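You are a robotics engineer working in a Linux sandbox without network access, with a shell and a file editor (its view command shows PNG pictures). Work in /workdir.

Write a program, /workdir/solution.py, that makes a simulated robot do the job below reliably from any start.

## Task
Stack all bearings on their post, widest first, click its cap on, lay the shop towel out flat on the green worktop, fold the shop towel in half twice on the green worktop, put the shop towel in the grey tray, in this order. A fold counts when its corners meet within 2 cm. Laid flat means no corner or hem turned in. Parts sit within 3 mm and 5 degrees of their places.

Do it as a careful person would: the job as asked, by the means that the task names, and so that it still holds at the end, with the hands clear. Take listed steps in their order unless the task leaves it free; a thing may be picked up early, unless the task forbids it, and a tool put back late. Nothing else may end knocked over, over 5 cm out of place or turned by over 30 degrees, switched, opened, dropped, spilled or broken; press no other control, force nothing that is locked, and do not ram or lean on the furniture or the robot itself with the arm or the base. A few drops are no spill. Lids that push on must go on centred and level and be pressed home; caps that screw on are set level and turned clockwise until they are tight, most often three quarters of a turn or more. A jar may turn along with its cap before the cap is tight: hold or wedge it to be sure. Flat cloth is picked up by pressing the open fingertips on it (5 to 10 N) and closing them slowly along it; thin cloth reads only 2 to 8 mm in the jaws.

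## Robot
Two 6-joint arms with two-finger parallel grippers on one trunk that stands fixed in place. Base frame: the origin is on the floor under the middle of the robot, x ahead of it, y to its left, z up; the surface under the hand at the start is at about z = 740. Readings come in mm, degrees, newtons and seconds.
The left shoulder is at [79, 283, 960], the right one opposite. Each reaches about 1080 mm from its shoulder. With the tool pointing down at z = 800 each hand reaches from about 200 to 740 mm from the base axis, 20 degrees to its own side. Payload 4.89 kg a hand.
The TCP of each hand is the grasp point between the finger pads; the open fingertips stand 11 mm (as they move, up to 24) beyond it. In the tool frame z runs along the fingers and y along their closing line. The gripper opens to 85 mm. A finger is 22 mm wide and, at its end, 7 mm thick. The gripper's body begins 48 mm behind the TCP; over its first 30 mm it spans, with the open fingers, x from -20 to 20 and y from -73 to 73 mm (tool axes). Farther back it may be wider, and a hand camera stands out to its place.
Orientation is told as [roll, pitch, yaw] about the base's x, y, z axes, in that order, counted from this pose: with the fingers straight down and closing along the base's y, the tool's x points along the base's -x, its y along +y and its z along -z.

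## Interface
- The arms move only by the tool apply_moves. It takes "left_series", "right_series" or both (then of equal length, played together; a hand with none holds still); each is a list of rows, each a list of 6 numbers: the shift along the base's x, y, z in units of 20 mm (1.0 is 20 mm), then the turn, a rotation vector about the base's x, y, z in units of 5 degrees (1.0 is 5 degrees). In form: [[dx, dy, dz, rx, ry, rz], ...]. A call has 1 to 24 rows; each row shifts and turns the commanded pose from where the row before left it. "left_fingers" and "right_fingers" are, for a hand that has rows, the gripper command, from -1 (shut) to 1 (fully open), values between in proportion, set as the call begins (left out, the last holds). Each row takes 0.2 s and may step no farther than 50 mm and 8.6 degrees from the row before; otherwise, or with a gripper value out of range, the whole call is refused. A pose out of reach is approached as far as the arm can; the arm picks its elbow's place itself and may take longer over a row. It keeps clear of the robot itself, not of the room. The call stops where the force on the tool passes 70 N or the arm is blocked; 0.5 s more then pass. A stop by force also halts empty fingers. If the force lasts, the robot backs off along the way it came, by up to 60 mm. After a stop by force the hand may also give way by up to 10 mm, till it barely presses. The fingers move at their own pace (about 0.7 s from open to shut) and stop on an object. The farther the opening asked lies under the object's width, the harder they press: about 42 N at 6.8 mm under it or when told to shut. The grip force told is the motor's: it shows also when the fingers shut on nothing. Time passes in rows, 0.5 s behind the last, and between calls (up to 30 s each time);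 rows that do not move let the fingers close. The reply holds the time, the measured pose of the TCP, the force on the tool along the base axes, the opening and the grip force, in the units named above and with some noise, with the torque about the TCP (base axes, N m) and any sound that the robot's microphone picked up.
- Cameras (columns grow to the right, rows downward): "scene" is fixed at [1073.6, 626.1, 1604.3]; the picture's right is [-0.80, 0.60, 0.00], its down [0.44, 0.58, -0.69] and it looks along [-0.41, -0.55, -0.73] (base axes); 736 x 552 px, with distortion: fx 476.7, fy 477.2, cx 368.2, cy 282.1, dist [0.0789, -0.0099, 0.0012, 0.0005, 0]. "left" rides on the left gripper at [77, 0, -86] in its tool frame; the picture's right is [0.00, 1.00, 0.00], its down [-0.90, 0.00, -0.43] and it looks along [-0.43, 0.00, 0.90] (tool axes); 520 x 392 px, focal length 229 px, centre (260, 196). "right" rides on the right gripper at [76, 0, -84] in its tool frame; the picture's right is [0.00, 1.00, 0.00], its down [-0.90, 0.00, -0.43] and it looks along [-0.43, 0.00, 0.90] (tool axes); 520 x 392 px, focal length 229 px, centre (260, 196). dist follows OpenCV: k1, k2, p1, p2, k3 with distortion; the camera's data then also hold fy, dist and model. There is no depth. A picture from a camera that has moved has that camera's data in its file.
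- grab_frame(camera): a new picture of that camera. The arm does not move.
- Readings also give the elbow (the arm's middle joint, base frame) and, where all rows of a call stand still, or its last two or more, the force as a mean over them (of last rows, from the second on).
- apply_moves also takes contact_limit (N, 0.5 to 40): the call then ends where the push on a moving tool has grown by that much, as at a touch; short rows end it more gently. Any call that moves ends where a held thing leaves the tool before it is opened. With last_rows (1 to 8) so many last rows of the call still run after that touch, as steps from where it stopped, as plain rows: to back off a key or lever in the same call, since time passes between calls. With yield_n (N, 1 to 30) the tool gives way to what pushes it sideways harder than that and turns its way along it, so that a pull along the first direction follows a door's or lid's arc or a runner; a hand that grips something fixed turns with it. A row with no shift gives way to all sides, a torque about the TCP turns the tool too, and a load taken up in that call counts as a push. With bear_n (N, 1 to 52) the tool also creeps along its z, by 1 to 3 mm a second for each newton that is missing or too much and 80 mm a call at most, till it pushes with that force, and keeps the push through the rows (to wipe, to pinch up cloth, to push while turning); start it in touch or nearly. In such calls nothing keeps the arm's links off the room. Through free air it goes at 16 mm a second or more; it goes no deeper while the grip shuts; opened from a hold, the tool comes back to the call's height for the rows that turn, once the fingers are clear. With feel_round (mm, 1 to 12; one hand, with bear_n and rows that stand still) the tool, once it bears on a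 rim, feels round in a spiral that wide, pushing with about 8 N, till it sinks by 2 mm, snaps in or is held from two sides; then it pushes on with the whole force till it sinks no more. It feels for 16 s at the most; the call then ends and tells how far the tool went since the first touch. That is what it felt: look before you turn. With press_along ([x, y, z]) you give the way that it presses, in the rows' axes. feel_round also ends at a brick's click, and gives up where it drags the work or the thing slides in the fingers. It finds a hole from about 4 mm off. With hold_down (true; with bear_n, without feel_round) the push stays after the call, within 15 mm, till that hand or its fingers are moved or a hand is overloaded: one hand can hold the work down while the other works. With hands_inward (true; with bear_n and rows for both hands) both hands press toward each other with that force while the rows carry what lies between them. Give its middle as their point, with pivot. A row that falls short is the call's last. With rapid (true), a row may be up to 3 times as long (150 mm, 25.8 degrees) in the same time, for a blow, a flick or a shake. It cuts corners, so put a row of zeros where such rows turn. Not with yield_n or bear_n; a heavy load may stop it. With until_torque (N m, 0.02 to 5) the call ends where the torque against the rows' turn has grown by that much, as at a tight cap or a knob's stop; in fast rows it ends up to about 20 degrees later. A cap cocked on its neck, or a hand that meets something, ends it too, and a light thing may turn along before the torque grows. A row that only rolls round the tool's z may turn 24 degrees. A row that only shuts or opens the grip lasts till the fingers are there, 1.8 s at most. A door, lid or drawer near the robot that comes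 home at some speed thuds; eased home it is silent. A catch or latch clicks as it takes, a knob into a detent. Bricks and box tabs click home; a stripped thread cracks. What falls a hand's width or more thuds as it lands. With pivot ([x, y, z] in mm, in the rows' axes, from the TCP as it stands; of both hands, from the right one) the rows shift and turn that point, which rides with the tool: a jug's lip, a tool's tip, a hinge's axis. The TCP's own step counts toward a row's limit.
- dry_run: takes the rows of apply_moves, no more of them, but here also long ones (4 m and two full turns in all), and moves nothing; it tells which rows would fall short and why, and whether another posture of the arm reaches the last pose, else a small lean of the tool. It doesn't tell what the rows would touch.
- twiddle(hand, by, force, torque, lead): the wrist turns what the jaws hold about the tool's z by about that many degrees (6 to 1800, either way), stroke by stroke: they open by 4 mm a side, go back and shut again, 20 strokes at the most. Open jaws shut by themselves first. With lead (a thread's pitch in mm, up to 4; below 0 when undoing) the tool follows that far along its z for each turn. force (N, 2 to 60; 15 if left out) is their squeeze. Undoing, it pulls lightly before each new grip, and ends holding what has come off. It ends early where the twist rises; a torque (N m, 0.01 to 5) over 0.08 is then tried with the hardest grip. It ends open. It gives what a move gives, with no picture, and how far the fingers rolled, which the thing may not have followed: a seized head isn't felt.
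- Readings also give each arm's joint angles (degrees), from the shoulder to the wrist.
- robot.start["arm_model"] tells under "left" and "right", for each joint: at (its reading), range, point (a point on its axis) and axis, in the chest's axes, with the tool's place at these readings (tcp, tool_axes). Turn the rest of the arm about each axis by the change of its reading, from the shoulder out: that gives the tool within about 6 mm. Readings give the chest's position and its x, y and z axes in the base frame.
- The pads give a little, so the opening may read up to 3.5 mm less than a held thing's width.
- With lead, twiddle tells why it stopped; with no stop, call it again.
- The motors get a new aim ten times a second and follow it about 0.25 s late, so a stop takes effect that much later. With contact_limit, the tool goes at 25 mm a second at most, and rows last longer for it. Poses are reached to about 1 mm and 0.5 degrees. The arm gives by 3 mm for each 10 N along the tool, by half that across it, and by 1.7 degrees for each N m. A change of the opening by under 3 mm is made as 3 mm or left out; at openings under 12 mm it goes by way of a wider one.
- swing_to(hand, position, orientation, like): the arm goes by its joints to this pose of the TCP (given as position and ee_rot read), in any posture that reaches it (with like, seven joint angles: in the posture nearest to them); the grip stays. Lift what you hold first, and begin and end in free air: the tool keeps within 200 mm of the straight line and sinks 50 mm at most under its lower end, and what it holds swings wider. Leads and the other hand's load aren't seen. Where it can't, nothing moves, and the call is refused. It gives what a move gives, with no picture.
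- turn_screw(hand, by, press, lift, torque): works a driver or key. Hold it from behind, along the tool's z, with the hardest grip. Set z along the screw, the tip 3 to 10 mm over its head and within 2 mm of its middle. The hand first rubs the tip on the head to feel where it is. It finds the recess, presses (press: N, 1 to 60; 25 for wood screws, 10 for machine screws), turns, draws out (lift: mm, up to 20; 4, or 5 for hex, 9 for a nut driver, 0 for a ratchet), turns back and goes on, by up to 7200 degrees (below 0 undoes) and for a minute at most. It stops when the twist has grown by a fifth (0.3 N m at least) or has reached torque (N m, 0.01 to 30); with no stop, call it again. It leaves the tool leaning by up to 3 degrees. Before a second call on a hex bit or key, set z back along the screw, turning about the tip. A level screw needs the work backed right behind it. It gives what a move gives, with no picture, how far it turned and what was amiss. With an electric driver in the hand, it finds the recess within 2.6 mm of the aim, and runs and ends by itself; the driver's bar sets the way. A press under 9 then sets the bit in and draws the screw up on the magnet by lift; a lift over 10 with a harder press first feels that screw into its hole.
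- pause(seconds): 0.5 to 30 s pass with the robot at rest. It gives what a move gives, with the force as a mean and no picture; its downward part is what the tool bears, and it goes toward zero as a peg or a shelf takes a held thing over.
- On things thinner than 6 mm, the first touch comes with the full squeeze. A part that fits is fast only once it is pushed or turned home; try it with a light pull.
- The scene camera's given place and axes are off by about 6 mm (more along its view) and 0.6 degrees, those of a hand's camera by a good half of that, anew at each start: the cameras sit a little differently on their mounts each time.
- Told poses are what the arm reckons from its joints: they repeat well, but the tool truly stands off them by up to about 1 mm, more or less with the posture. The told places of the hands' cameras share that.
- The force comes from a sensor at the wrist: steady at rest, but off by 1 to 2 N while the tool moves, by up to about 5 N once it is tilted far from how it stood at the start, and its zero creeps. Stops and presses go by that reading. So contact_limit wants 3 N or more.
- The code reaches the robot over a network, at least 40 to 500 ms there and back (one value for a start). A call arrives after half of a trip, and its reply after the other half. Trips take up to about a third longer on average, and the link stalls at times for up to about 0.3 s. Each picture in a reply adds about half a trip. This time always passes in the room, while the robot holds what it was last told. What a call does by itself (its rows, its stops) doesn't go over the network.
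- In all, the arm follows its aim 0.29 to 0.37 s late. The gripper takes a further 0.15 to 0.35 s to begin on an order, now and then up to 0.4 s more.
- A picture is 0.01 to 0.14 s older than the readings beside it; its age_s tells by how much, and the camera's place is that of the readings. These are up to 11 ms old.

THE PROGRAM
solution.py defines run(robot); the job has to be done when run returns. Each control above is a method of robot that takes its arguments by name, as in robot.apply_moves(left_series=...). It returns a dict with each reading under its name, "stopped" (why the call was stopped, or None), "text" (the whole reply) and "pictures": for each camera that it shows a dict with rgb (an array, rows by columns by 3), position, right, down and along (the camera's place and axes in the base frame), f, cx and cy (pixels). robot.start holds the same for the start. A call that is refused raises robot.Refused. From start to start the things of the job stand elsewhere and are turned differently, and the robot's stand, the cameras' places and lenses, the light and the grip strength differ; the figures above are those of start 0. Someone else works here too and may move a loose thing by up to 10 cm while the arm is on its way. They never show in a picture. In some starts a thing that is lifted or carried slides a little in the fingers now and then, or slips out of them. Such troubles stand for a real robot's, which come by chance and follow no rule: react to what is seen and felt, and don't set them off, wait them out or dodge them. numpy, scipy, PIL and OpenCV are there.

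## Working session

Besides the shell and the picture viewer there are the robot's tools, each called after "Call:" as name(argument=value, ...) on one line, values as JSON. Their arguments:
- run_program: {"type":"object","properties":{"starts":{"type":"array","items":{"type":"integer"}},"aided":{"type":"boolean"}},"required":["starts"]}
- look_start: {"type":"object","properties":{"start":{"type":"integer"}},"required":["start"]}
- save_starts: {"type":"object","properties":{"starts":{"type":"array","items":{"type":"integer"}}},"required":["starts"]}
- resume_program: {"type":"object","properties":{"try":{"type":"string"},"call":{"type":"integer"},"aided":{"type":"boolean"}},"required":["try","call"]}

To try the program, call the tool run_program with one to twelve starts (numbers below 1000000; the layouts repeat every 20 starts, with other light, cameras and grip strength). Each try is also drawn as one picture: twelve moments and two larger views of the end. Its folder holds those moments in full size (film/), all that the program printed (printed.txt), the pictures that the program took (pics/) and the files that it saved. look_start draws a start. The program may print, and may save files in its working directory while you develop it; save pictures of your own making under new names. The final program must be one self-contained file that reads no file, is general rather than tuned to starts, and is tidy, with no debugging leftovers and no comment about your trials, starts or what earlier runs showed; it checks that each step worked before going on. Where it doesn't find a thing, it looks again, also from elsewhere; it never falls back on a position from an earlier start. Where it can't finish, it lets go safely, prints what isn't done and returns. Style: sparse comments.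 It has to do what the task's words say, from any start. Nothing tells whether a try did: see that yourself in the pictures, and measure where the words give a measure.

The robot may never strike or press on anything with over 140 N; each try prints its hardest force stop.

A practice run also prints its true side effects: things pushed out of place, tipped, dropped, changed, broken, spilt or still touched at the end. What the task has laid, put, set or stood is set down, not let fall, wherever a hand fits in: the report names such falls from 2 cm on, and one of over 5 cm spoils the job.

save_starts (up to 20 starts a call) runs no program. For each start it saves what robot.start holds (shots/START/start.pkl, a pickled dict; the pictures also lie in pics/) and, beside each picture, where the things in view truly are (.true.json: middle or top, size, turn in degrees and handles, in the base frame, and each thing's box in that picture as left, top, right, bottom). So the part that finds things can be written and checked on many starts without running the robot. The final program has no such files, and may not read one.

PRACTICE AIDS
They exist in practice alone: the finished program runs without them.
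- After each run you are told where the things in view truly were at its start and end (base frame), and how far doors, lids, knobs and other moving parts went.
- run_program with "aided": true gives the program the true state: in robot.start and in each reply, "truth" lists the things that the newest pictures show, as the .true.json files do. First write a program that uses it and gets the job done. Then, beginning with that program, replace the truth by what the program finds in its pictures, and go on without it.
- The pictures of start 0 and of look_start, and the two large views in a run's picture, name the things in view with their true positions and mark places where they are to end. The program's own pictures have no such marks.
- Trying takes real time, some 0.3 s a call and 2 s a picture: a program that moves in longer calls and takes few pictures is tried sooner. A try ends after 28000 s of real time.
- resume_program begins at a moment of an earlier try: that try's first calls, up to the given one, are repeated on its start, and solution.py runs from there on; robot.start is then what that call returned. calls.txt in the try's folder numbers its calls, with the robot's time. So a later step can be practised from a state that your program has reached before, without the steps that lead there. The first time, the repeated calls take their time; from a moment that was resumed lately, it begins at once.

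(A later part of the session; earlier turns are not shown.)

```bash
cd /workdir; cat src/p0_head.py src/p1_rig.py src/p9_main.py
```

```text
"""Stack the bearings, cap the post, then flatten, fold and put away the shop towel."""
import itertools
from types import SimpleNamespace as Item

import cv2
import numpy as np
from scipy import ndimage
from scipy.optimize import least_squares, linear_sum_assignment
from scipy.signal import fftconvolve
from scipy.spatial.transform import Rotation

HANDS = ("left", "right")
SIDE = {"left": 1, "right": -1}
WIDE_OPEN = dict.fromkeys(HANDS, 85)
ARM_BASE = {hand: np.array([60.0, 420.0 * SIDE[hand]]) for hand in HANDS}
REACH = 910.0
FINGERS_DOWN = np.diag([-1.0, 1.0, -1.0])
UP = np.array([0.0, 0.0, 1.0])
TOP = 740.0


class Unfinished(Exception):
    """A step of the job cannot be completed."""


def norm(v):
    return float(np.linalg.norm(v))


def unit(v):
    return np.asarray(v, float) / max(norm(v), 1e-9)


def wrap(angle, period=360.0):
    return (angle + period / 2) % period - period / 2


def heading(v):
    return float(np.degrees(np.arctan2(v[1], v[0])))


def direction(angle):
    return np.array([np.cos(np.radians(angle)), np.sin(np.radians(angle))])


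def perp(v):
    return np.array([-v[1], v[0]])


def scatter(points):
    return max(norm(a - b) for a, b in itertools.combinations(points, 2))


def pose(xy, z, yaw=0.0, pitch=0.0, roll=0.0):
    return np.array([xy[0], xy[1], z, roll, pitch, yaw], float)


def axes(p):
    return Rotation.from_euler("xyz", p[3:], degrees=True).as_matrix() @ FINGERS_DOWN


def oriented(position, tool, yaw):
    """The pose with these tool axes, its yaw counted near a given one."""
    angles = Rotation.from_matrix(tool @ FINGERS_DOWN).as_euler("xyz", degrees=True)
    return np.r_[position, angles[:2], yaw + wrap(angles[2] - yaw)]


def placed(p, grasped, point):
    """The pose moved so that a point given in the tool frame comes to a place."""
    return np.r_[point - axes(p) @ grasped, p[3:]]


def slant(normal):
    return float(np.degrees(np.arccos(np.clip(normal[2], -1, 1))))


def shifted(p, dx=0.0, dy=0.0, dz=0.0):
    return p + np.array([dx, dy, dz, 0, 0, 0])


def at_height(p, z):
    return shifted(p, dz=z - p[2])


def eased(n):
    t = np.arange(1, n + 1) / n
    return t - 0.7 * np.sin(2 * np.pi * t) / (2 * np.pi)


def tip_reach(opening):
    """How far the fingertips stand beyond the TCP; they swing on 57 mm links."""
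    return 57 * np.sqrt(1 - (opening / 114 - 0.105) ** 2) - 32.7


def tips(p, opening=0.0):
    return p[:3] + tip_reach(opening) * axes(p)[:, 2]


def by_tips(xy, z, yaw, pitch=0.0, roll=0.0):
    """The pose that brings the shut fingertips to a point."""
    p = pose(xy, z, yaw, pitch, roll)
    return shifted(p, *(-tip_reach(0) * axes(p)[:, 2]))


def backed(p, distance):
    return shifted(p, *(-distance * axes(p)[:, 2]))


def turned(v, angle):
    return v[0] * direction(angle) + v[1] * direction(angle + 90)


# Balls that wrap a hand above its fingers: middles in the tool frame, and radii.
HAND_BALLS = np.array([(0, 0, -15, 22), (0, 48, -62, 27), (0, -48, -62, 27), (0, 0, -110, 48), (0, 0, -170, 50),
                       (0, 0, -230, 55), (50, 0, -110, 25), (77, 0, -92, 27)], float)


def balls(p):
    return p[:3] + HAND_BALLS[:, :3] @ axes(p).T


def hands_apart(left, right):
    gaps = np.linalg.norm(balls(left)[:, None] - balls(right), axis=-1) - HAND_BALLS[:, 3:] - HAND_BALLS[:, 3]
    return gaps.min() > 6


class Rig:
    """The two arms, driven by absolute poses [x, y, z, roll, pitch, yaw]."""

    def __init__(self, robot):
        self.robot = robot
        self.state = robot.start
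        self.sounds = ""
        self.mount = {hand: np.zeros(6) for hand in HANDS}
        self.gain = {hand: np.ones(3) for hand in HANDS}

    @property
    def clock(self):
        return self.state["clock"]

    def pose(self, hand):
        p = np.array([*self.state[hand + "_position"], *self.state[hand + "_ee_rot"]], float)
        arm = -SIDE[hand] * self.state[hand + "_joint angles"][0]
        p[5] = arm + wrap(p[5] - arm)
        return p

    def opening(self, hand):
        return self.state[hand + "_opening"]

    def force(self, hand):
        return np.array(self.state.get(hand + "_mean force", self.state[hand + "_ft_force"]), float)

    @staticmethod
    def neutral_yaw(hand, xy):
        """The yaw at which the wrist is in the middle of its travel."""
        arm = xy[:2] - ARM_BASE[hand]
        return heading(arm) + SIDE[hand] * np.degrees(np.arcsin(min(0.9, 127 / norm(arm))))

    def rows(self, ways, step, turn):
        """Rows that take each hand through its poses, all hands in step."""
        ways = {hand: [self.pose(hand), *np.atleast_2d(way)] for hand, way in ways.items()}
        rows = {hand: [] for hand in ways}
        for k in range(len(next(iter(ways.values()))) - 1):
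            legs = [way[k + 1] - way[k] for way in ways.values()]
            n = int(max(np.ceil(max(norm(d[:3]) / step, 1.15 * norm(d[3:]) / turn, 1)) for d in legs))
            for hand, way in ways.items():
                points = np.linspace(way[k], way[k + 1], n + 1)
                    twist = Rotation.from_matrix(axes(b) @ axes(a).T).as_rotvec(degrees=True)
                    rows[hand].append([float(v) for v in (*(b[:3] - a[:3]) / 20, *twist / 5)])
        return rows

    def play(self, rows, fingers=None, **options):
        count = len(next(iter(rows.values())))
        for first in range(0, count, 24):
            call = {hand + "_series": series[first:first + 24] for hand, series in rows.items()}
            for hand, opening in (fingers or {}).items():
                call[hand + "_fingers"] = float(np.clip(opening / 42.5 - 1, -1, 1))
            self.state = self.robot.apply_moves(**call, **options)
            self.sounds += str(self.state.get("heard", ""))
            dbg_move(self, rows, fingers, options)
            if self.state["stopped"]:
                return False
        return True

    def move(self, ways, fingers=None, step=48.0, turn=8.4, **options):
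        """True unless the move was stopped on the way."""
        return self.play(self.rows(ways, step, turn), fingers, **options)

    def travel(self, ways, fingers=None):
        """A brisk move through free air; True if every hand got there."""
        self.move(ways, fingers, step=70.0, turn=18.0, rapid=True)
        return self.arrived(ways)

    def follow(self, ways, **options):
        """Moves along paths to their ends, even if a hand loses its load on the way."""
        for _ in range(3):
            self.move(ways, **options)
            if self.arrived(ways):
                return True
            gone = np.argmin(sum(np.linalg.norm(np.array(way) - self.pose(hand), axis=1) for hand, way in ways.items()))
            ways = {hand: way[min(gone + 1, len(way) - 1):] for hand, way in ways.items()}
        return False

    def arrived(self, ways, within=8.0):
        return all(norm(self.pose(hand) - np.atleast_2d(way)[-1]) < within for hand, way in ways.items())

    def stay(self, hands, rows=1, fingers=None, **options):
        return self.play({hand: [[0.0] * 6] * rows for hand in hands}, fingers, **options)

    def grip(self, fingers, **options):
        return self.stay(fingers, 1, fingers, **options)

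    def reaches(self, ways, alone=False):
        """Whether the arms could follow these poses, clear of each other."""
        legs = len(np.atleast_2d(next(iter(ways.values()))))
        left, right = (np.vstack([self.pose(hand), ways.get(hand, [self.pose(hand)] * legs)]) for hand in HANDS)
        for k, t in itertools.product(range(0 if alone else legs), (0.25, 0.5, 0.75, 1.0)):
            if not hands_apart(left[k] + t * (left[k + 1] - left[k]), right[k] + t * (right[k + 1] - right[k])):
                dbg("   hands meet", k, t)
                return False
        for step, turn in ((150, 45), (300, 90), (900, 170)):
            rows = self.rows(ways, step, turn)
            if len(next(iter(rows.values()))) <= max(24, legs):
                break
        try:
            reply = self.robot.dry_run(**{hand + "_series": series for hand, series in rows.items()})
        except self.robot.Refused:
            return False
        dbg_if("fall short" in reply["text"], "   dry:", reply["text"][:170])
        return "fall short" not in reply["text"]

    def calibrate(self, hand):
        """Finds how the hand's camera sits and sees colours, unless that is known; the fingers must be fully open."""
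        if not self.mount[hand].any():
            view = self.look(hand)
            self.mount[hand] = view.mount_error()
            self.gain[hand] *= view.balance()

    def look(self, hand):
        reply = self.robot.grab_frame(camera=hand)
        dbg_truth(reply)
        picture = reply["pictures"][hand]
        rgb = np.clip(picture["rgb"] * self.gain[hand] + 0.5, 0, 255).astype(np.uint8)
        return View({**picture, "rgb": rgb}, self.pose(hand), self.opening(hand)).remounted(self.mount[hand])




TOWEL_TIME = 1500.0


def stack_and_cap(rig):
    job = StackJob(rig, find_bench(rig))
    for part in BEARINGS:
        job.stack(part)
    job.cap()
    job.rise()


def put_towel_away(rig):
    """Lays the towel out, folds it twice and stows it; begins anew where a step does not come out right."""
    bench, deadline = find_bench(rig), rig.clock + TOWEL_TIME
    spreader, folder = Spreader(rig, bench), Folder(rig, bench, deadline)
    while rig.clock < deadline:
        folded = folder.fold_twice(spreader.flatten(deadline))
        if folded and folder.stow(folded):
            if max(folder.misfits.values()) > 20:
                raise Unfinished("the towel is in the tray, but its corners do not meet within 2 cm")
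            return
    raise Unfinished("the towel is not folded in the tray")


def clear_hands(rig):
    """Sets down whatever the hands still hold, and lifts them."""
    holding = [hand for hand in HANDS if rig.state[hand + "_finger_force"] > 15 and rig.opening(hand) > 0.95]
    if holding:
        rig.move({hand: at_height(rig.pose(hand), TOUCH + 5) for hand in holding}, step=5, contact_limit=5)
        rig.grip({hand: rig.opening(hand) + 25 for hand in holding})
    rig.move({hand: at_height(p := rig.pose(hand), max(p[2], SAFE)) for hand in HANDS})


def run(robot):
    rig = Rig(robot)
    steps = [(stack_and_cap, "stacking the bearings and capping the post"), (put_towel_away, "folding and stowing the towel")]
    for k, (step, _) in enumerate(steps):
        try:
            step(rig)
        except Exception as reason:
            print(f"Not done: {'; '.join(name for _, name in steps[k:])} ({reason})")
            break
    clear_hands(rig)
```

```bash
cd /workdir; cat src/p8_fold.py src/p6_towel.py
```

```text
# For folding one layer and two: how much of a corner is taken into the fingers, the least that they then read,
# how far short of the lower half's end the upper half is aimed, and the heights along the way.
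FOLDS = {1: Item(bite=36.0, least=1.45, aim=-2.0, arc=((0, 0.1, 0.3, 0.4, 0.55, 1), (0, 32, 90, 97, 76, 0))),
         2: Item(bite=50.0, least=1.9, aim=1.0, arc=((0, 0.1, 0.25, 0.4, 0.65, 0.8, 1), (0, 30, 55, 55, 12, 3, 0)))}


def has_size(cloth, length, width):
    """Whether the towel lies as a clean rectangle of about this size."""
    sides = np.sort(cloth.box.sides)
    return abs(sides[1] - length) < 30 and abs(sides[0] - width) < 30 and cloth.fill > 0.86


class Folder(ClothHands):
    """Folds the towel toward the robot, turns it, folds it again and draws it into the tray."""

    def __init__(self, rig, bench, deadline):
        super().__init__(rig, bench, margin=0.5)
        self.turn, self.deadline, self.misfits = 90, deadline, {}

    @property
    def tolerance(self):
        """How far apart the layers may seem to end; more once there is no time to begin anew."""
        return np.interp(self.deadline - self.rig.clock, (300, 400, 900), (45, 20, 16))

    def plan(self, cloth, layers):
        """How the hands can carry the far corners onto the near ones, or None."""
        bite = FOLDS[layers].bite
        movers, targets = dict(zip(HANDS, cloth.frame[2:])), dict(zip(HANDS, cloth.frame[1::-1]))
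        holds = {hand: hold_at(c.tip, c.inward, bite / 2 - 2, bite + 4, layers) for hand, c in movers.items()}
        turns = {hand: wrap(heading(-targets[hand].inward) - heading(movers[hand].inward)) for hand in HANDS}
        plan = Item(**vars(FOLDS[layers]), movers=movers, targets=targets, holds=holds, turns=turns, layers=layers,
                    z=TOP + layers * LAYER, span=norm(movers["left"].tip - movers["right"].tip) - 1.4 * bite + 5,
                    flaps=dict.fromkeys(HANDS, bite / 2))

        def outline(hand, p, tilt):
            return [shifted(p, dz=HOVER), p, *self.way(plan, hand, p, tilt, (0.35, 0.8, 1.0))]

        def options(hand):
            stances = sorted(self.stances(hand, holds[hand], turns[hand]), key=lambda p: -SIDE[hand] * axes(p)[1, 0])
            for tilt, p in itertools.product((20, 10, 0), stances):
                way = self.way(plan, hand, p, tilt, np.linspace(0.1, 1, 19))
                if min(self.bench.gap(q, 24) for q in (*way, backed(way[-1], 35))) > 3:
                    if self.rig.reaches({hand: outline(hand, p, tilt)}, alone=True):
                        yield p, tilt

        for choice in itertools.product(*(itertools.islice(options(hand), 2) for hand in HANDS)):
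            if self.rig.reaches({hand: outline(hand, *option) for hand, option in zip(HANDS, choice)}):
                plan.poses, plan.tilts = (dict(zip(HANDS, column)) for column in zip(*choice))
                dbg("fold", layers, [(round(p[5]), tilt) for p, tilt in choice])
                return plan
        dbg("fold", layers, None)
        return None

    @property
    def open_side(self):
        """The hand on whose side the hems lie in the second fold."""
        return "right" if self.turn > 0 else "left"

    def inset(self, plan, hand):
        """How far inside the lower half's side a hand lands; the first fold allows for what the second one takes up."""
        spare = norm(plan.targets["left"].tip - plan.targets["right"].tip) - plan.span
        inset = spare / 2 + 4 if plan.layers == 1 else 0.56 * plan.bite
        return inset if hand == self.open_side else spare - inset

    def way(self, plan, hand, start, tilt, shares):
        """Poses on the way of a fold: up and over, then low and flat, so that the upper half comes down taut."""
        yaw, target = start[5] + plan.turns[hand], plan.targets[hand]
        a, b = tips(start), np.r_[target.tip + (plan.flaps[hand], self.inset(plan, hand)) @ target.hems, plan.z + 20]
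        roll = tilt * (direction(yaw + 90) @ target.inward)
        points = [a + s * (b - a) + np.interp(s, *plan.arc) * UP for s in shares]
        return [by_tips(point, point[2], np.interp(s, (0.05, 0.8), (start[5], yaw)), roll=np.interp(s, (0.5, 0.97), (start[3], roll)))
                for s, point in zip(shares, points)]

    def carry(self, plan, shares, **options):
        """True if the hands still have the cloth after this part of the way."""
        self.rig.follow({h: self.way(plan, h, plan.poses[h], plan.tilts[h], shares) for h in HANDS}, **options)
        return all(map(self.has_cloth, HANDS))

    def corners_seen(self, corners, z):
        views = {hand: self.rig.look(hand) for hand in HANDS}
        dbg_views("corners", views.values(), mount=self.rig.mount, corners=corners, z=z)
        seen = {hand: corner_seen(views[hand], corners[hand], z) for hand in HANDS}
        dbg_corners(self.rig, "seen")
        dbg("   seen", *[(corners[h].tip, seen[h] and seen[h].shift, round(corners[h].blunt), tips(self.rig.pose(h)), self.rig.opening(h)) for h in HANDS], self.rig.force("left"))
        return seen

    def span(self):
        return norm(tips(self.rig.pose("left")) - tips(self.rig.pose("right")))

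    def take(self, plan):
        """True if both hands have pinched their corners."""
        rig = self.rig
        if not self.hover(plan.poses, {hand: hold.width for hand, hold in plan.holds.items()}):
            return False
        seen = self.corners_seen(plan.movers, plan.z)
        if not all(corner and norm(corner.tip - plan.movers[hand].tip) < 14 for hand, corner in seen.items()):
            return False
        held = self.sweep_up(plan.holds, {h: shifted(p, *(seen[h].tip - plan.movers[h].tip)) for h, p in plan.poses.items()})
        dbg_corners(rig, "pinched")
        dbg("   tips", *[tips(rig.pose(h)) for h in HANDS], *[rig.opening(h) for h in HANDS], rig.force("left"))
        plan.poses, plan.span = {hand: rig.pose(hand) for hand in HANDS}, self.span() + 3
        return held and min(map(rig.opening, HANDS)) > plan.least

    def shortfall(self, plan, hand):
        """Looks how far the upper half has still to go, and aims the hand at that."""
        view, target = self.rig.look(hand), plan.targets[hand]
        moved = tip_offset(view, target, plan.z)
        if moved is not None and abs(moved).max() < 12:
            target.tip = target.tip + moved @ target.hems
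        held = (tips(self.rig.pose(hand))[:2] - target.tip) @ target.hems[0]
        end = stripe_offset(view, target, plan.z + 5, 0, held - 0.65 * plan.bite - 5)
        short = (held - 0.65 * plan.bite if end is None else end) - plan.aim
        plan.flaps[hand] = max(0.42 * plan.bite, held - max(short, 0.0))
        dbg_views("landed", [view], mount=self.rig.mount, target=target, hand=hand, z=plan.z)
        dbg("   short", hand, moved, "held", held, "end", end, "short", short, "tip", target.tip, tips(self.rig.pose(hand)), self.rig.opening(hand))
        return short

    def fold(self, plan):
        """Carries the pinched corners over and lays them down; True if the halves then end together."""
        rig = self.rig
        plan.flaps = dict.fromkeys(HANDS, 0.65 * plan.bite + plan.aim + 12)
        self.carry(plan, 0.2 * eased(6))
        whole = not any(left_behind(rig.look(hand), plan.movers[hand], plan.z) for hand in HANDS)
        dbg_corners(rig, "lifted")
        if self.carry(plan, 0.2 + 0.6 * eased(15)):
            self.stretch(24, 2)
            dbg("   stretched", plan.span, self.span(), rig.force("left"), rig.force("right"))
            plan.span = max(plan.span, self.span() - 5)
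        drifts = {h: c.shift[0] for h, c in self.corners_seen(plan.targets, plan.z).items() if c and abs(c.shift[0]) < 35}
        for hand, target in plan.targets.items():
            target.tip = target.tip + drifts.get(hand, next(iter(drifts.values()), 0.0)) * target.hems[0]
        holding = self.carry(plan, 0.8 + 0.2 * eased(6))
        for pulls_left in (3, 2, 1, 0):
            shortfalls = [self.shortfall(plan, hand) for hand in HANDS]
            if not holding or not pulls_left or max(shortfalls) < 3:
                break
            holding = self.carry(plan, [1.0], step=5)
        dbg_corners(rig, "landed")
        rig.stay(HANDS, 3, dict.fromkeys(HANDS, 24))
        away = {hand: backed(rig.pose(hand), 35) for hand in HANDS}
        rig.move(away, step=12)
        rig.move({hand: pose(p, TOUCH + HOVER, p[5]) for hand, p in away.items()})
        dbg_corners(rig, "released")
        dbg_gaps("released")
        return whole and holding

    def square_up(self, cloth):
        """Turns the folded towel so that its ends lie near and far; gives it as it then lies."""
        goal = self.bench.place_for(self.spot[0], SQUARE * (TOWEL / 2, TOWEL / 4))
        across = cloth.box.sides[1] > cloth.box.sides[0]
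        if not across and abs(heading(cloth.box.axes[0])) < 8 and norm(cloth.box.centre - goal) < 25:
            return cloth
        if not self.slide(cloth, goal, self.turn * across - heading(cloth.box.axes[0]), 2) and across:
            self.turn = -self.turn
        cloth = self.survey(2, goal)
        dbg_gaps("slid")
        return cloth

    def halve(self, cloth, layers):
        """Folds once; gives the towel as it then lies, or None if it did not come out right."""
        width = TOWEL / layers
        for _ in range(4):
            if layers == 2 and has_size(cloth, TOWEL, width):
                cloth = self.square_up(cloth)
            if not has_size(cloth, TOWEL, width):
                return None
            self.go(PARK)
            plan = abs(cloth.box.sides[0] - TOWEL) < 30 and self.plan(cloth, layers)
            if plan and self.take(plan):
                break
            self.let_go(HANDS, 50)
            cloth = self.survey(layers, cloth.box.centre)
        else:
            return None
        if not self.fold(plan):
            return None
        loose = HANDS if layers == 1 else [self.open_side]
        landed = [plan.targets[hand] for hand in loose]
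        self.iron([Item(tip=c.tip, end=c.tip, inward=c.inward, blunt=plan.bite / 2) for c in landed], 2 * layers)
        cloth = self.survey(2 * layers, cloth.box.centre - (TOWEL / 4, 0))
        dbg_gaps(f"fold{layers}")
        if not has_size(cloth, width, TOWEL / 2):
            return None
        self.misfits[layers] = max(cloth.misfit(cloth.frame[hand == "left"]) for hand in loose)
        dbg("MISFIT", self.misfits[layers])
        return cloth if self.misfits[layers] < self.tolerance else None

    def fold_twice(self, cloth):
        """The turn between the folds is such that a corner with like hems ends on top: those lie flattest."""
        self.turn = -90 if cloth.first_kind() else 90
        half = self.halve(cloth, 1)
        dbg("HALF", bool(half), self.turn)
        return half and self.halve(half, 2)

    def ways_in(self, middle):
        """Directions in which to enter the tray across one of its corners, and where to line up; the best first."""
        tray, rated = self.bench.tray, []
        for diagonal, swerve in itertools.product(SQUARE @ tray.axes / np.sqrt(2), (0, 6, -6, 12, -12)):
            way = turned(diagonal, swerve)
            start = tray.centre - 355 * way
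            room = self.bench.clearance(start + 145 * np.array([perp(way), -way, -perp(way)])).min()
            rated.append((3 * min(room - 10, 0) - 0.5 * norm(start - middle) - 5 * abs(swerve), way, start))
        return [entry[1:] for entry in sorted(rated, key=lambda entry: -entry[0])]

    def drawing(self, start, way):
        """The hand's way from a pinch at the towel's corner: over the rim, across the tray, and down."""
        marks = [(self.bench.tray.centre + along * way, lift) for along, lift in ((-197, 60), (-132, 66), (33, 60), (103, 22))]
        return [start] + [pose(xy, TOUCH + lift, start[5]) for xy, lift in marks if (xy - start[:2]) @ way > 5]

    def draw_in(self, corner, way):
        """Draws the folded towel into the tray by the corner where its folds meet; False if that is out of reach."""
        rig = self.rig
        holds = {"right": hold_at(corner.end, corner.inward, 18, 48, 4)}
        poses = self.arrange(holds, sequel=lambda p: {"right": self.drawing(p["right"], way)})
        dbg("draw", holds["right"].point, way, poses and poses["right"])
        if poses and self.hover(poses, {"right": 48}) and self.sweep_up(holds, poses):
            dbg_corners(rig, "pinched")
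            rig.move({"right": self.drawing(rig.pose("right"), way)[1:]}, step=10)
            dbg_corners(rig, "drawn")
        self.let_go(["right"], 30)
        return bool(poses)

    def stow(self, cloth):
        """Puts the folded towel in the tray; True if it then lies there, still folded."""
        rig, bench = self.rig, self.bench
        self.go({"left": PARK["left"], "right": pose(bench.tray.centre + (40, 0), 1060, pitch=15)}, {"right": 85})
        bench.find_tray([rig.look("right")])
        closed, barred = unit((1, np.sign(self.turn)) @ cloth.box.axes), 0
        middle = cloth.box.centre
        for _ in range(8):
            way, line_up = self.ways_in(middle)[barred]
            corner = min(cloth.frame, key=lambda c: c.inward @ closed)
            closed, angle = -corner.inward, wrap(heading(way) - heading(-corner.inward))
            on_worktop = outside(bench.tray, cloth.edge).min() > -10
            if on_worktop and (abs(angle) > 10 or norm(cloth.box.centre - line_up) > 25):
                if self.slide(cloth, line_up, angle, 4):
                    closed, cloth = way, self.survey(4, line_up)
                else:
                    barred += 1
                dbg_gaps("lined")
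            elif on_worktop or (bench.tray.centre - cloth.box.centre) @ way > 45:
                barred += not self.draw_in(corner, way)
                cloth = self.survey(4, bench.tray.centre)
                dbg_gaps("tray")
                dbg("   in tray", outside(bench.tray, cloth.edge).max(), bench.tray.centre, cloth.box.centre, bench.tray.yaw, heading(cloth.box.axes[0]))
            if not has_size(cloth, TOWEL / 2, TOWEL / 2):
                return False
            if outside(bench.tray, cloth.edge).max() < 8:
                return True
        return False
LAYER = 1.4
HOVER = 150.0
TOUCH = TOP + tip_reach(0)
SQUARE = np.array([(1, 1), (1, -1), (-1, -1), (-1, 1)])
PARK = {"left": pose((430, 470), 1050), "right": pose((430, -520), 1050)}


def hold_at(point, inward, depth=19.0, width=44.0, layers=1, kind=None, worth=0.0):
    """A pinch at the towel's outline: one finger just outside it, the other pushing cloth against it."""
    return Item(point=point, inward=inward, xy=point + depth * inward, width=width, layers=layers, kind=kind,
                worth=worth, step=np.interp(layers, (1, 2, 4), (1.25, 2.6, 4.8)) * (depth < width / 2))


class ClothHands:
    """What the two hands do with cloth."""

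    def __init__(self, rig, bench, margin):
        self.rig, self.bench, self.margin = rig, bench, margin

    @property
    def spot(self):
        """Where the open towel is to lie."""
        return self.bench.place_for(max(425, self.bench.front + 25) + TOWEL / 2, TOWEL / 2 * SQUARE)

    def rise(self, hands=HANDS):
        low = {hand: at_height(p, TOUCH + HOVER) for hand in hands if (p := self.rig.pose(hand))[2] < TOUCH + HOVER - 12}
        if low:
            self.rig.follow({hand: [p] for hand, p in low.items()})

    def go(self, poses, openings=None):
        """Up above the post, then across."""
        if not openings and self.rig.arrived(poses):
            return True
        self.rise(poses)
        return self.rig.travel(poses, openings)

    def glide(self, ends, rows):
        """Moves from pose to pose in a number of rows, starting and ending gently."""
        starts = {hand: self.rig.pose(hand) for hand in ends}
        return self.rig.follow({h: starts[h] + eased(rows)[:, None] * (p - starts[h]) for h, p in ends.items()})

    def survey(self, layers=1, place=None, views=()):
        """The towel as seen from above, with any views already taken; if it is not all in sight, the worktop is searched."""
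        rig, bench = self.rig, self.bench
        x, y = self.spot if place is None else place
        views, z = list(views), bench.floor((x, y)) + 0.6 + LAYER * layers
        for stand in pose((max(x - 70, 380), y), 1090, pitch=8), pose((min(x + 190, 760), y), 1070, pitch=5):
            self.go({"left": PARK["left"], "right": stand}, WIDE_OPEN)
            views.append(rig.look("right"))
        bench.find_tray(views)
        cloth = Cloth(Plan(views, (bench.front - 20, y - 330), (x + 380, y + 330), z))
        if not cloth.whole:
            views += overview(rig)
            half = bench.worktop.sides / 2 + 20
            cloth = Cloth(Plan(views, bench.worktop.centre - half, bench.worktop.centre + half, z))
        dbg_views("survey", views, spot=(x, y), front=bench.front, mount=rig.mount, z=z)
        dbg_towel("survey")
        if not cloth.found:
            raise Unfinished("the towel is not in sight")
        dbg("survey", _COUNT["survey"], rig.state["clock"], cloth.cover, cloth.fill, np.round(cloth.sides), np.array([c.blunt for c in cloth.frame]), cloth.box.centre, heading(cloth.box.axes[0]), bench.clearance(cloth.edge).min())
        dbg_cloth(cloth)
        return cloth

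    def stances(self, hand, hold, later=0.0):
        """Poses for a pinch, the outer finger lower by the cloth's thickness; first the one that suits a later turn."""
        middle = self.rig.neutral_yaw(hand, hold.xy) - later / 2
        yaw = middle + wrap(heading(hold.inward) + 90 - middle, 180)
        lean = np.degrees(hold.step / (hold.width + 7))
        poses = [pose(hold.xy, self.bench.floor(hold.xy) + tip_reach(0), y, roll=lean * (direction(y + 90) @ hold.inward))
                 for y in (yaw, yaw - 180 * np.sign(yaw - middle))]
        return [p for p in poses if abs(p[5] - middle) + abs(later) / 2 < 172 and self.bench.gap(p, hold.width) > self.margin]

    def arrange(self, holds, later=None, sequel=None):
        """Poses for taking the holds such that the arms can also follow the sequel, or None."""
        options = [self.stances(hand, hold, (later or {}).get(hand, 0.0)) for hand, hold in holds.items()]
        for choice in itertools.product(*options):
            poses = dict(zip(holds, choice))
            after = sequel(poses) if sequel else dict.fromkeys(poses, ())
            if after and self.rig.reaches({hand: [shifted(p, dz=HOVER), p, *after[hand]] for hand, p in poses.items()}):
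                return poses
        return None

    def hover(self, poses, openings):
        return self.go({hand: shifted(p, dz=HOVER) for hand, p in poses.items()}, openings)

    def press_on(self, holds, poses, widths):
        """From above, presses the parted fingertips on the cloth; False if something else is in their way."""
        rig = self.rig
        near = {h: shifted(p, dz=4 + LAYER * holds[h].layers + tip_reach(widths[h]) - tip_reach(0)) for h, p in poses.items()}
        rig.move({hand: shifted(p, dz=22) for hand, p in near.items()}, widths, step=32)
        rig.move(near, step=8, contact_limit=14)
        rig.stay(poses, 6, bear_n=8)
        return all(rig.pose(hand)[2] < p[2] + 22 and rig.opening(hand) < widths[hand] + 5 for hand, p in poses.items())

    def pinch(self, holds, poses, attempts=2):
        """Presses the fingertips on the cloth and shuts them; True if every hand has cloth."""
        rig, todo = self.rig, dict(poses)
        for attempt in range(attempts):
            if not self.press_on(holds, todo, {hand: holds[hand].width + 8 * attempt for hand in todo}):
                return False
            rig.stay(todo, 3, dict.fromkeys(todo, 0), bear_n=8)
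            rig.move({hand: shifted(p, dz=14) for hand, p in todo.items()}, dict.fromkeys(todo, 0), step=8)
            if any(rig.opening(hand) > 4.5 for hand in todo):
                rig.stay(todo, 3, dict.fromkeys(todo, 0))
            todo = {h: shifted(p, *(3 * holds[h].inward)) for h, p in todo.items() if not self.has_cloth(h)}
            if not todo:
                return True
        rig.grip(dict.fromkeys(todo, 50))
        return False

    def pinned(self, hold, stance, opening, step):
        """The stance for another opening: the inner fingertip in its place, the outer one lower than it by a step."""
        lean = np.degrees(step / max(opening + 7, (hold.width + 7) / 2 * (step > 0))) * (direction(stance[5] + 90) @ hold.inward)
        xy = tips(stance)[:2] + (hold.width - max(opening, 3)) / 2 * hold.inward
        return at_height(by_tips(xy, 0, stance[5], roll=lean), stance[2])

    def sweep(self, holds, poses, openings, force, step=None):
        """Moves the outer fingertips while the inner ones keep the cloth pressed in its place."""
        rig, ways = self.rig, {}
        for hand, hold in holds.items():
            z = rig.pose(hand)[2] + min(0.0, tip_reach(openings[hand]) - tip_reach(rig.opening(hand)))
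            ways[hand] = at_height(self.pinned(hold, poses[hand], openings[hand], hold.step if step is None else step), z)
        rig.move(ways, openings, step=2.5, bear_n=force)
        if any(abs(rig.opening(hand) - openings[hand]) > 3 and rig.opening(hand) > 7 for hand in holds):
            rig.stay(holds, 2, openings, bear_n=force)

    def sweep_up(self, holds, poses):
        """A pinch that shifts no layer: the outer fingertip sweeps the edge up to the inner one."""
        rig, width = self.rig, max(hold.width for hold in holds.values())
        if not self.press_on(holds, poses, dict.fromkeys(holds, width)):
            return False
        for opening in (*np.linspace(width, 13, int(width / 8))[1:], 0):
            self.sweep(holds, poses, dict.fromkeys(holds, opening), 8)
        rig.move({hand: shifted(rig.pose(hand), dz=14) for hand in holds}, dict.fromkeys(holds, 0), step=8)
        return all(map(self.has_cloth, holds))

    def has_cloth(self, hand):
        return 0.95 < self.rig.opening(hand) < 16

    def let_go(self, hands, opening=32):
        """Opens the hands that are shut, and lifts all."""
        shut = [hand for hand in hands if self.rig.opening(hand) < 16]
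        if shut:
            self.rig.grip(dict.fromkeys(shut, opening))
        self.rise(hands)

    def stretch(self, extra, step):
        """Draws the hands apart till the cloth is taut."""
        ends = {hand: self.rig.pose(hand) for hand in HANDS}
        apart = extra / 2 * unit((ends["left"] - ends["right"])[:2])
        self.rig.move({hand: shifted(p, *(SIDE[hand] * apart)) for hand, p in ends.items()}, step=step, contact_limit=3.5)

    def stroke_out(self, holds):
        """Parts the fingertips over the corners and pats those down; False if the hands cannot get there."""
        def narrow(poses):
            return {hand: self.pinned(hold, poses[hand], 14, hold.step) for hand, hold in holds.items()}

        rig, poses = self.rig, self.arrange(holds, sequel=lambda poses: {hand: [p] for hand, p in narrow(poses).items()})
        if not poses:
            return False
        starts = narrow(poses)
        if self.hover(starts, dict.fromkeys(holds, 14)) and self.press_on(holds, starts, dict.fromkeys(holds, 14)):
            for share in (0.2, 0.4, 0.6, 0.8, 1.0):
                self.sweep(holds, poses, {hand: 14 + share * (hold.width - 14) for hand, hold in holds.items()}, 6)
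            self.sweep(holds, poses, {hand: hold.width for hand, hold in holds.items()}, 6, step=1.0)
            dbg_corners(rig, "patted")
        rig.move({hand: [shifted(rig.pose(hand), dz=dz) for dz in (8, 40, HOVER)] for hand in holds})
        return True

    def iron(self, corners, layers):
        """Flattens corners that stand up or lie turned in: one fingertip pins the cloth, the other strokes out over them."""
        def hold_for(corner):
            pin, inward = max(52, 2 * corner.blunt + 12) + 21, unit(corner.end - corner.tip + 10 * corner.inward)
            for width in min(80, pin - 9) - np.arange(0, 25, 5):
                hold = hold_at(corner.tip, inward, pin - width / 2, width, layers)
                hold.step = -2.0
                if any(self.stances(hand, hold) for hand in HANDS):
                    break
            return hold

        holds = sorted(map(hold_for, corners), key=lambda hold: -hold.xy[1])
        dbg("iron", *[(c.tip, round(c.blunt)) for c in corners])
        if len(holds) == 2 and self.stroke_out(dict(zip(HANDS, holds))):
            return
        for hold in holds:
            for hand, other in sorted((HANDS, HANDS[::-1]), key=lambda pair: norm(hold.xy - ARM_BASE[pair[0]])):
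                self.go({other: PARK[other]})
                if self.stroke_out({hand: hold}):
                    break

    def slide(self, cloth, goal, angle, layers):
        """Presses the towel and slides it to the goal, turning it where there is room. A single layer is drawn by its leading side."""
        rig, start = self.rig, cloth.box.centre
        opening, force = (85, 9) if layers == 4 else (30, 4)
        if layers == 4:
            choices = [{"right": (np.zeros(2), rig.neutral_yaw("right", goal) + angle / 2)}]
        elif layers == 2:
            levers = [np.array([-np.copysign(length, angle), 25.0]) for length in (140, 110)]
            choices = [{hand: (SIDE[hand] * lever, heading(lever) - 90 - 90 * SIDE[hand]) for hand in HANDS} for lever in levers]
        else:
            ahead = 135 * np.sign(goal[0] - start[0])
            choices = [{hand: (np.array([ahead, aside * SIDE[hand]]), 0.0) for hand in HANDS} for aside in (135, 110, 85)]
        low = TOP + tip_reach(opening) + layers * LAYER - 1.5
        outline = (cloth.edge[::15] - start).T

        def stages(via):
            legs = ((start, 0), (via, 0), (via, angle), (goal, angle))
            return [(start, 0.0)] + [(a + t * (b - a), u + t * (v - u)) for (a, u), (b, v) in zip(legs, legs[1:])
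                                     for t in eased(2 + int(norm(b - a) / 22 + abs(v - u) / 7))]

        def ways_by(via, presses):
            return {hand: [pose(middle + turned(lever, a - angle), low, yaw + a - angle) for middle, a in stages(via)]
                    for hand, (lever, yaw) in presses.items()}

        def bother(via):
            room = [self.bench.clearance(middle + turned(outline[..., None], a)).min() for middle, a in stages(via)]
            stretch = max(norm(p[:2] - ARM_BASE[hand]) for hand, way in ways_by(via, choices[0]).items() for p in way)
            return np.maximum(0, 14 - np.array(room)).sum() + 0.05 * (norm(via - start) + norm(goal - via)) + 10 * max(0, stretch - REACH)

        detours = itertools.product(range(-90, 271, 30), range(-150, 121, 15)) if layers > 1 else ()
        vias = sorted([goal] + [start + shift for shift in detours], key=bother)[:10] + [goal]
        for presses, via in itertools.product(choices, vias):
            ways = ways_by(via, presses)
            clear = all(self.bench.gap(p, opening) > 8 for way in ways.values() for p in way)
            if clear and rig.reaches({hand: [shifted(way[0], dz=HOVER), *way[::3], way[-1]] for hand, way in ways.items()}):
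                dbg("slide", start, via, goal, angle, bother(via))
                if not self.hover({hand: way[0] for hand, way in ways.items()}, dict.fromkeys(ways, opening)):
                    return False
                if rig.move({hand: [shifted(way[0], dz=dz) for dz in (40, 10, 0)] for hand, way in ways.items()}, step=24):
                    rig.stay(ways, 4, bear_n=force)
                    rig.follow({hand: [at_height(p, rig.pose(hand)[2]) for p in way] for hand, way in ways.items()}, bear_n=force)
                rig.move({hand: [shifted(rig.pose(hand), dz=dz) for dz in (20, HOVER)] for hand in ways})
                return True
        return False
```

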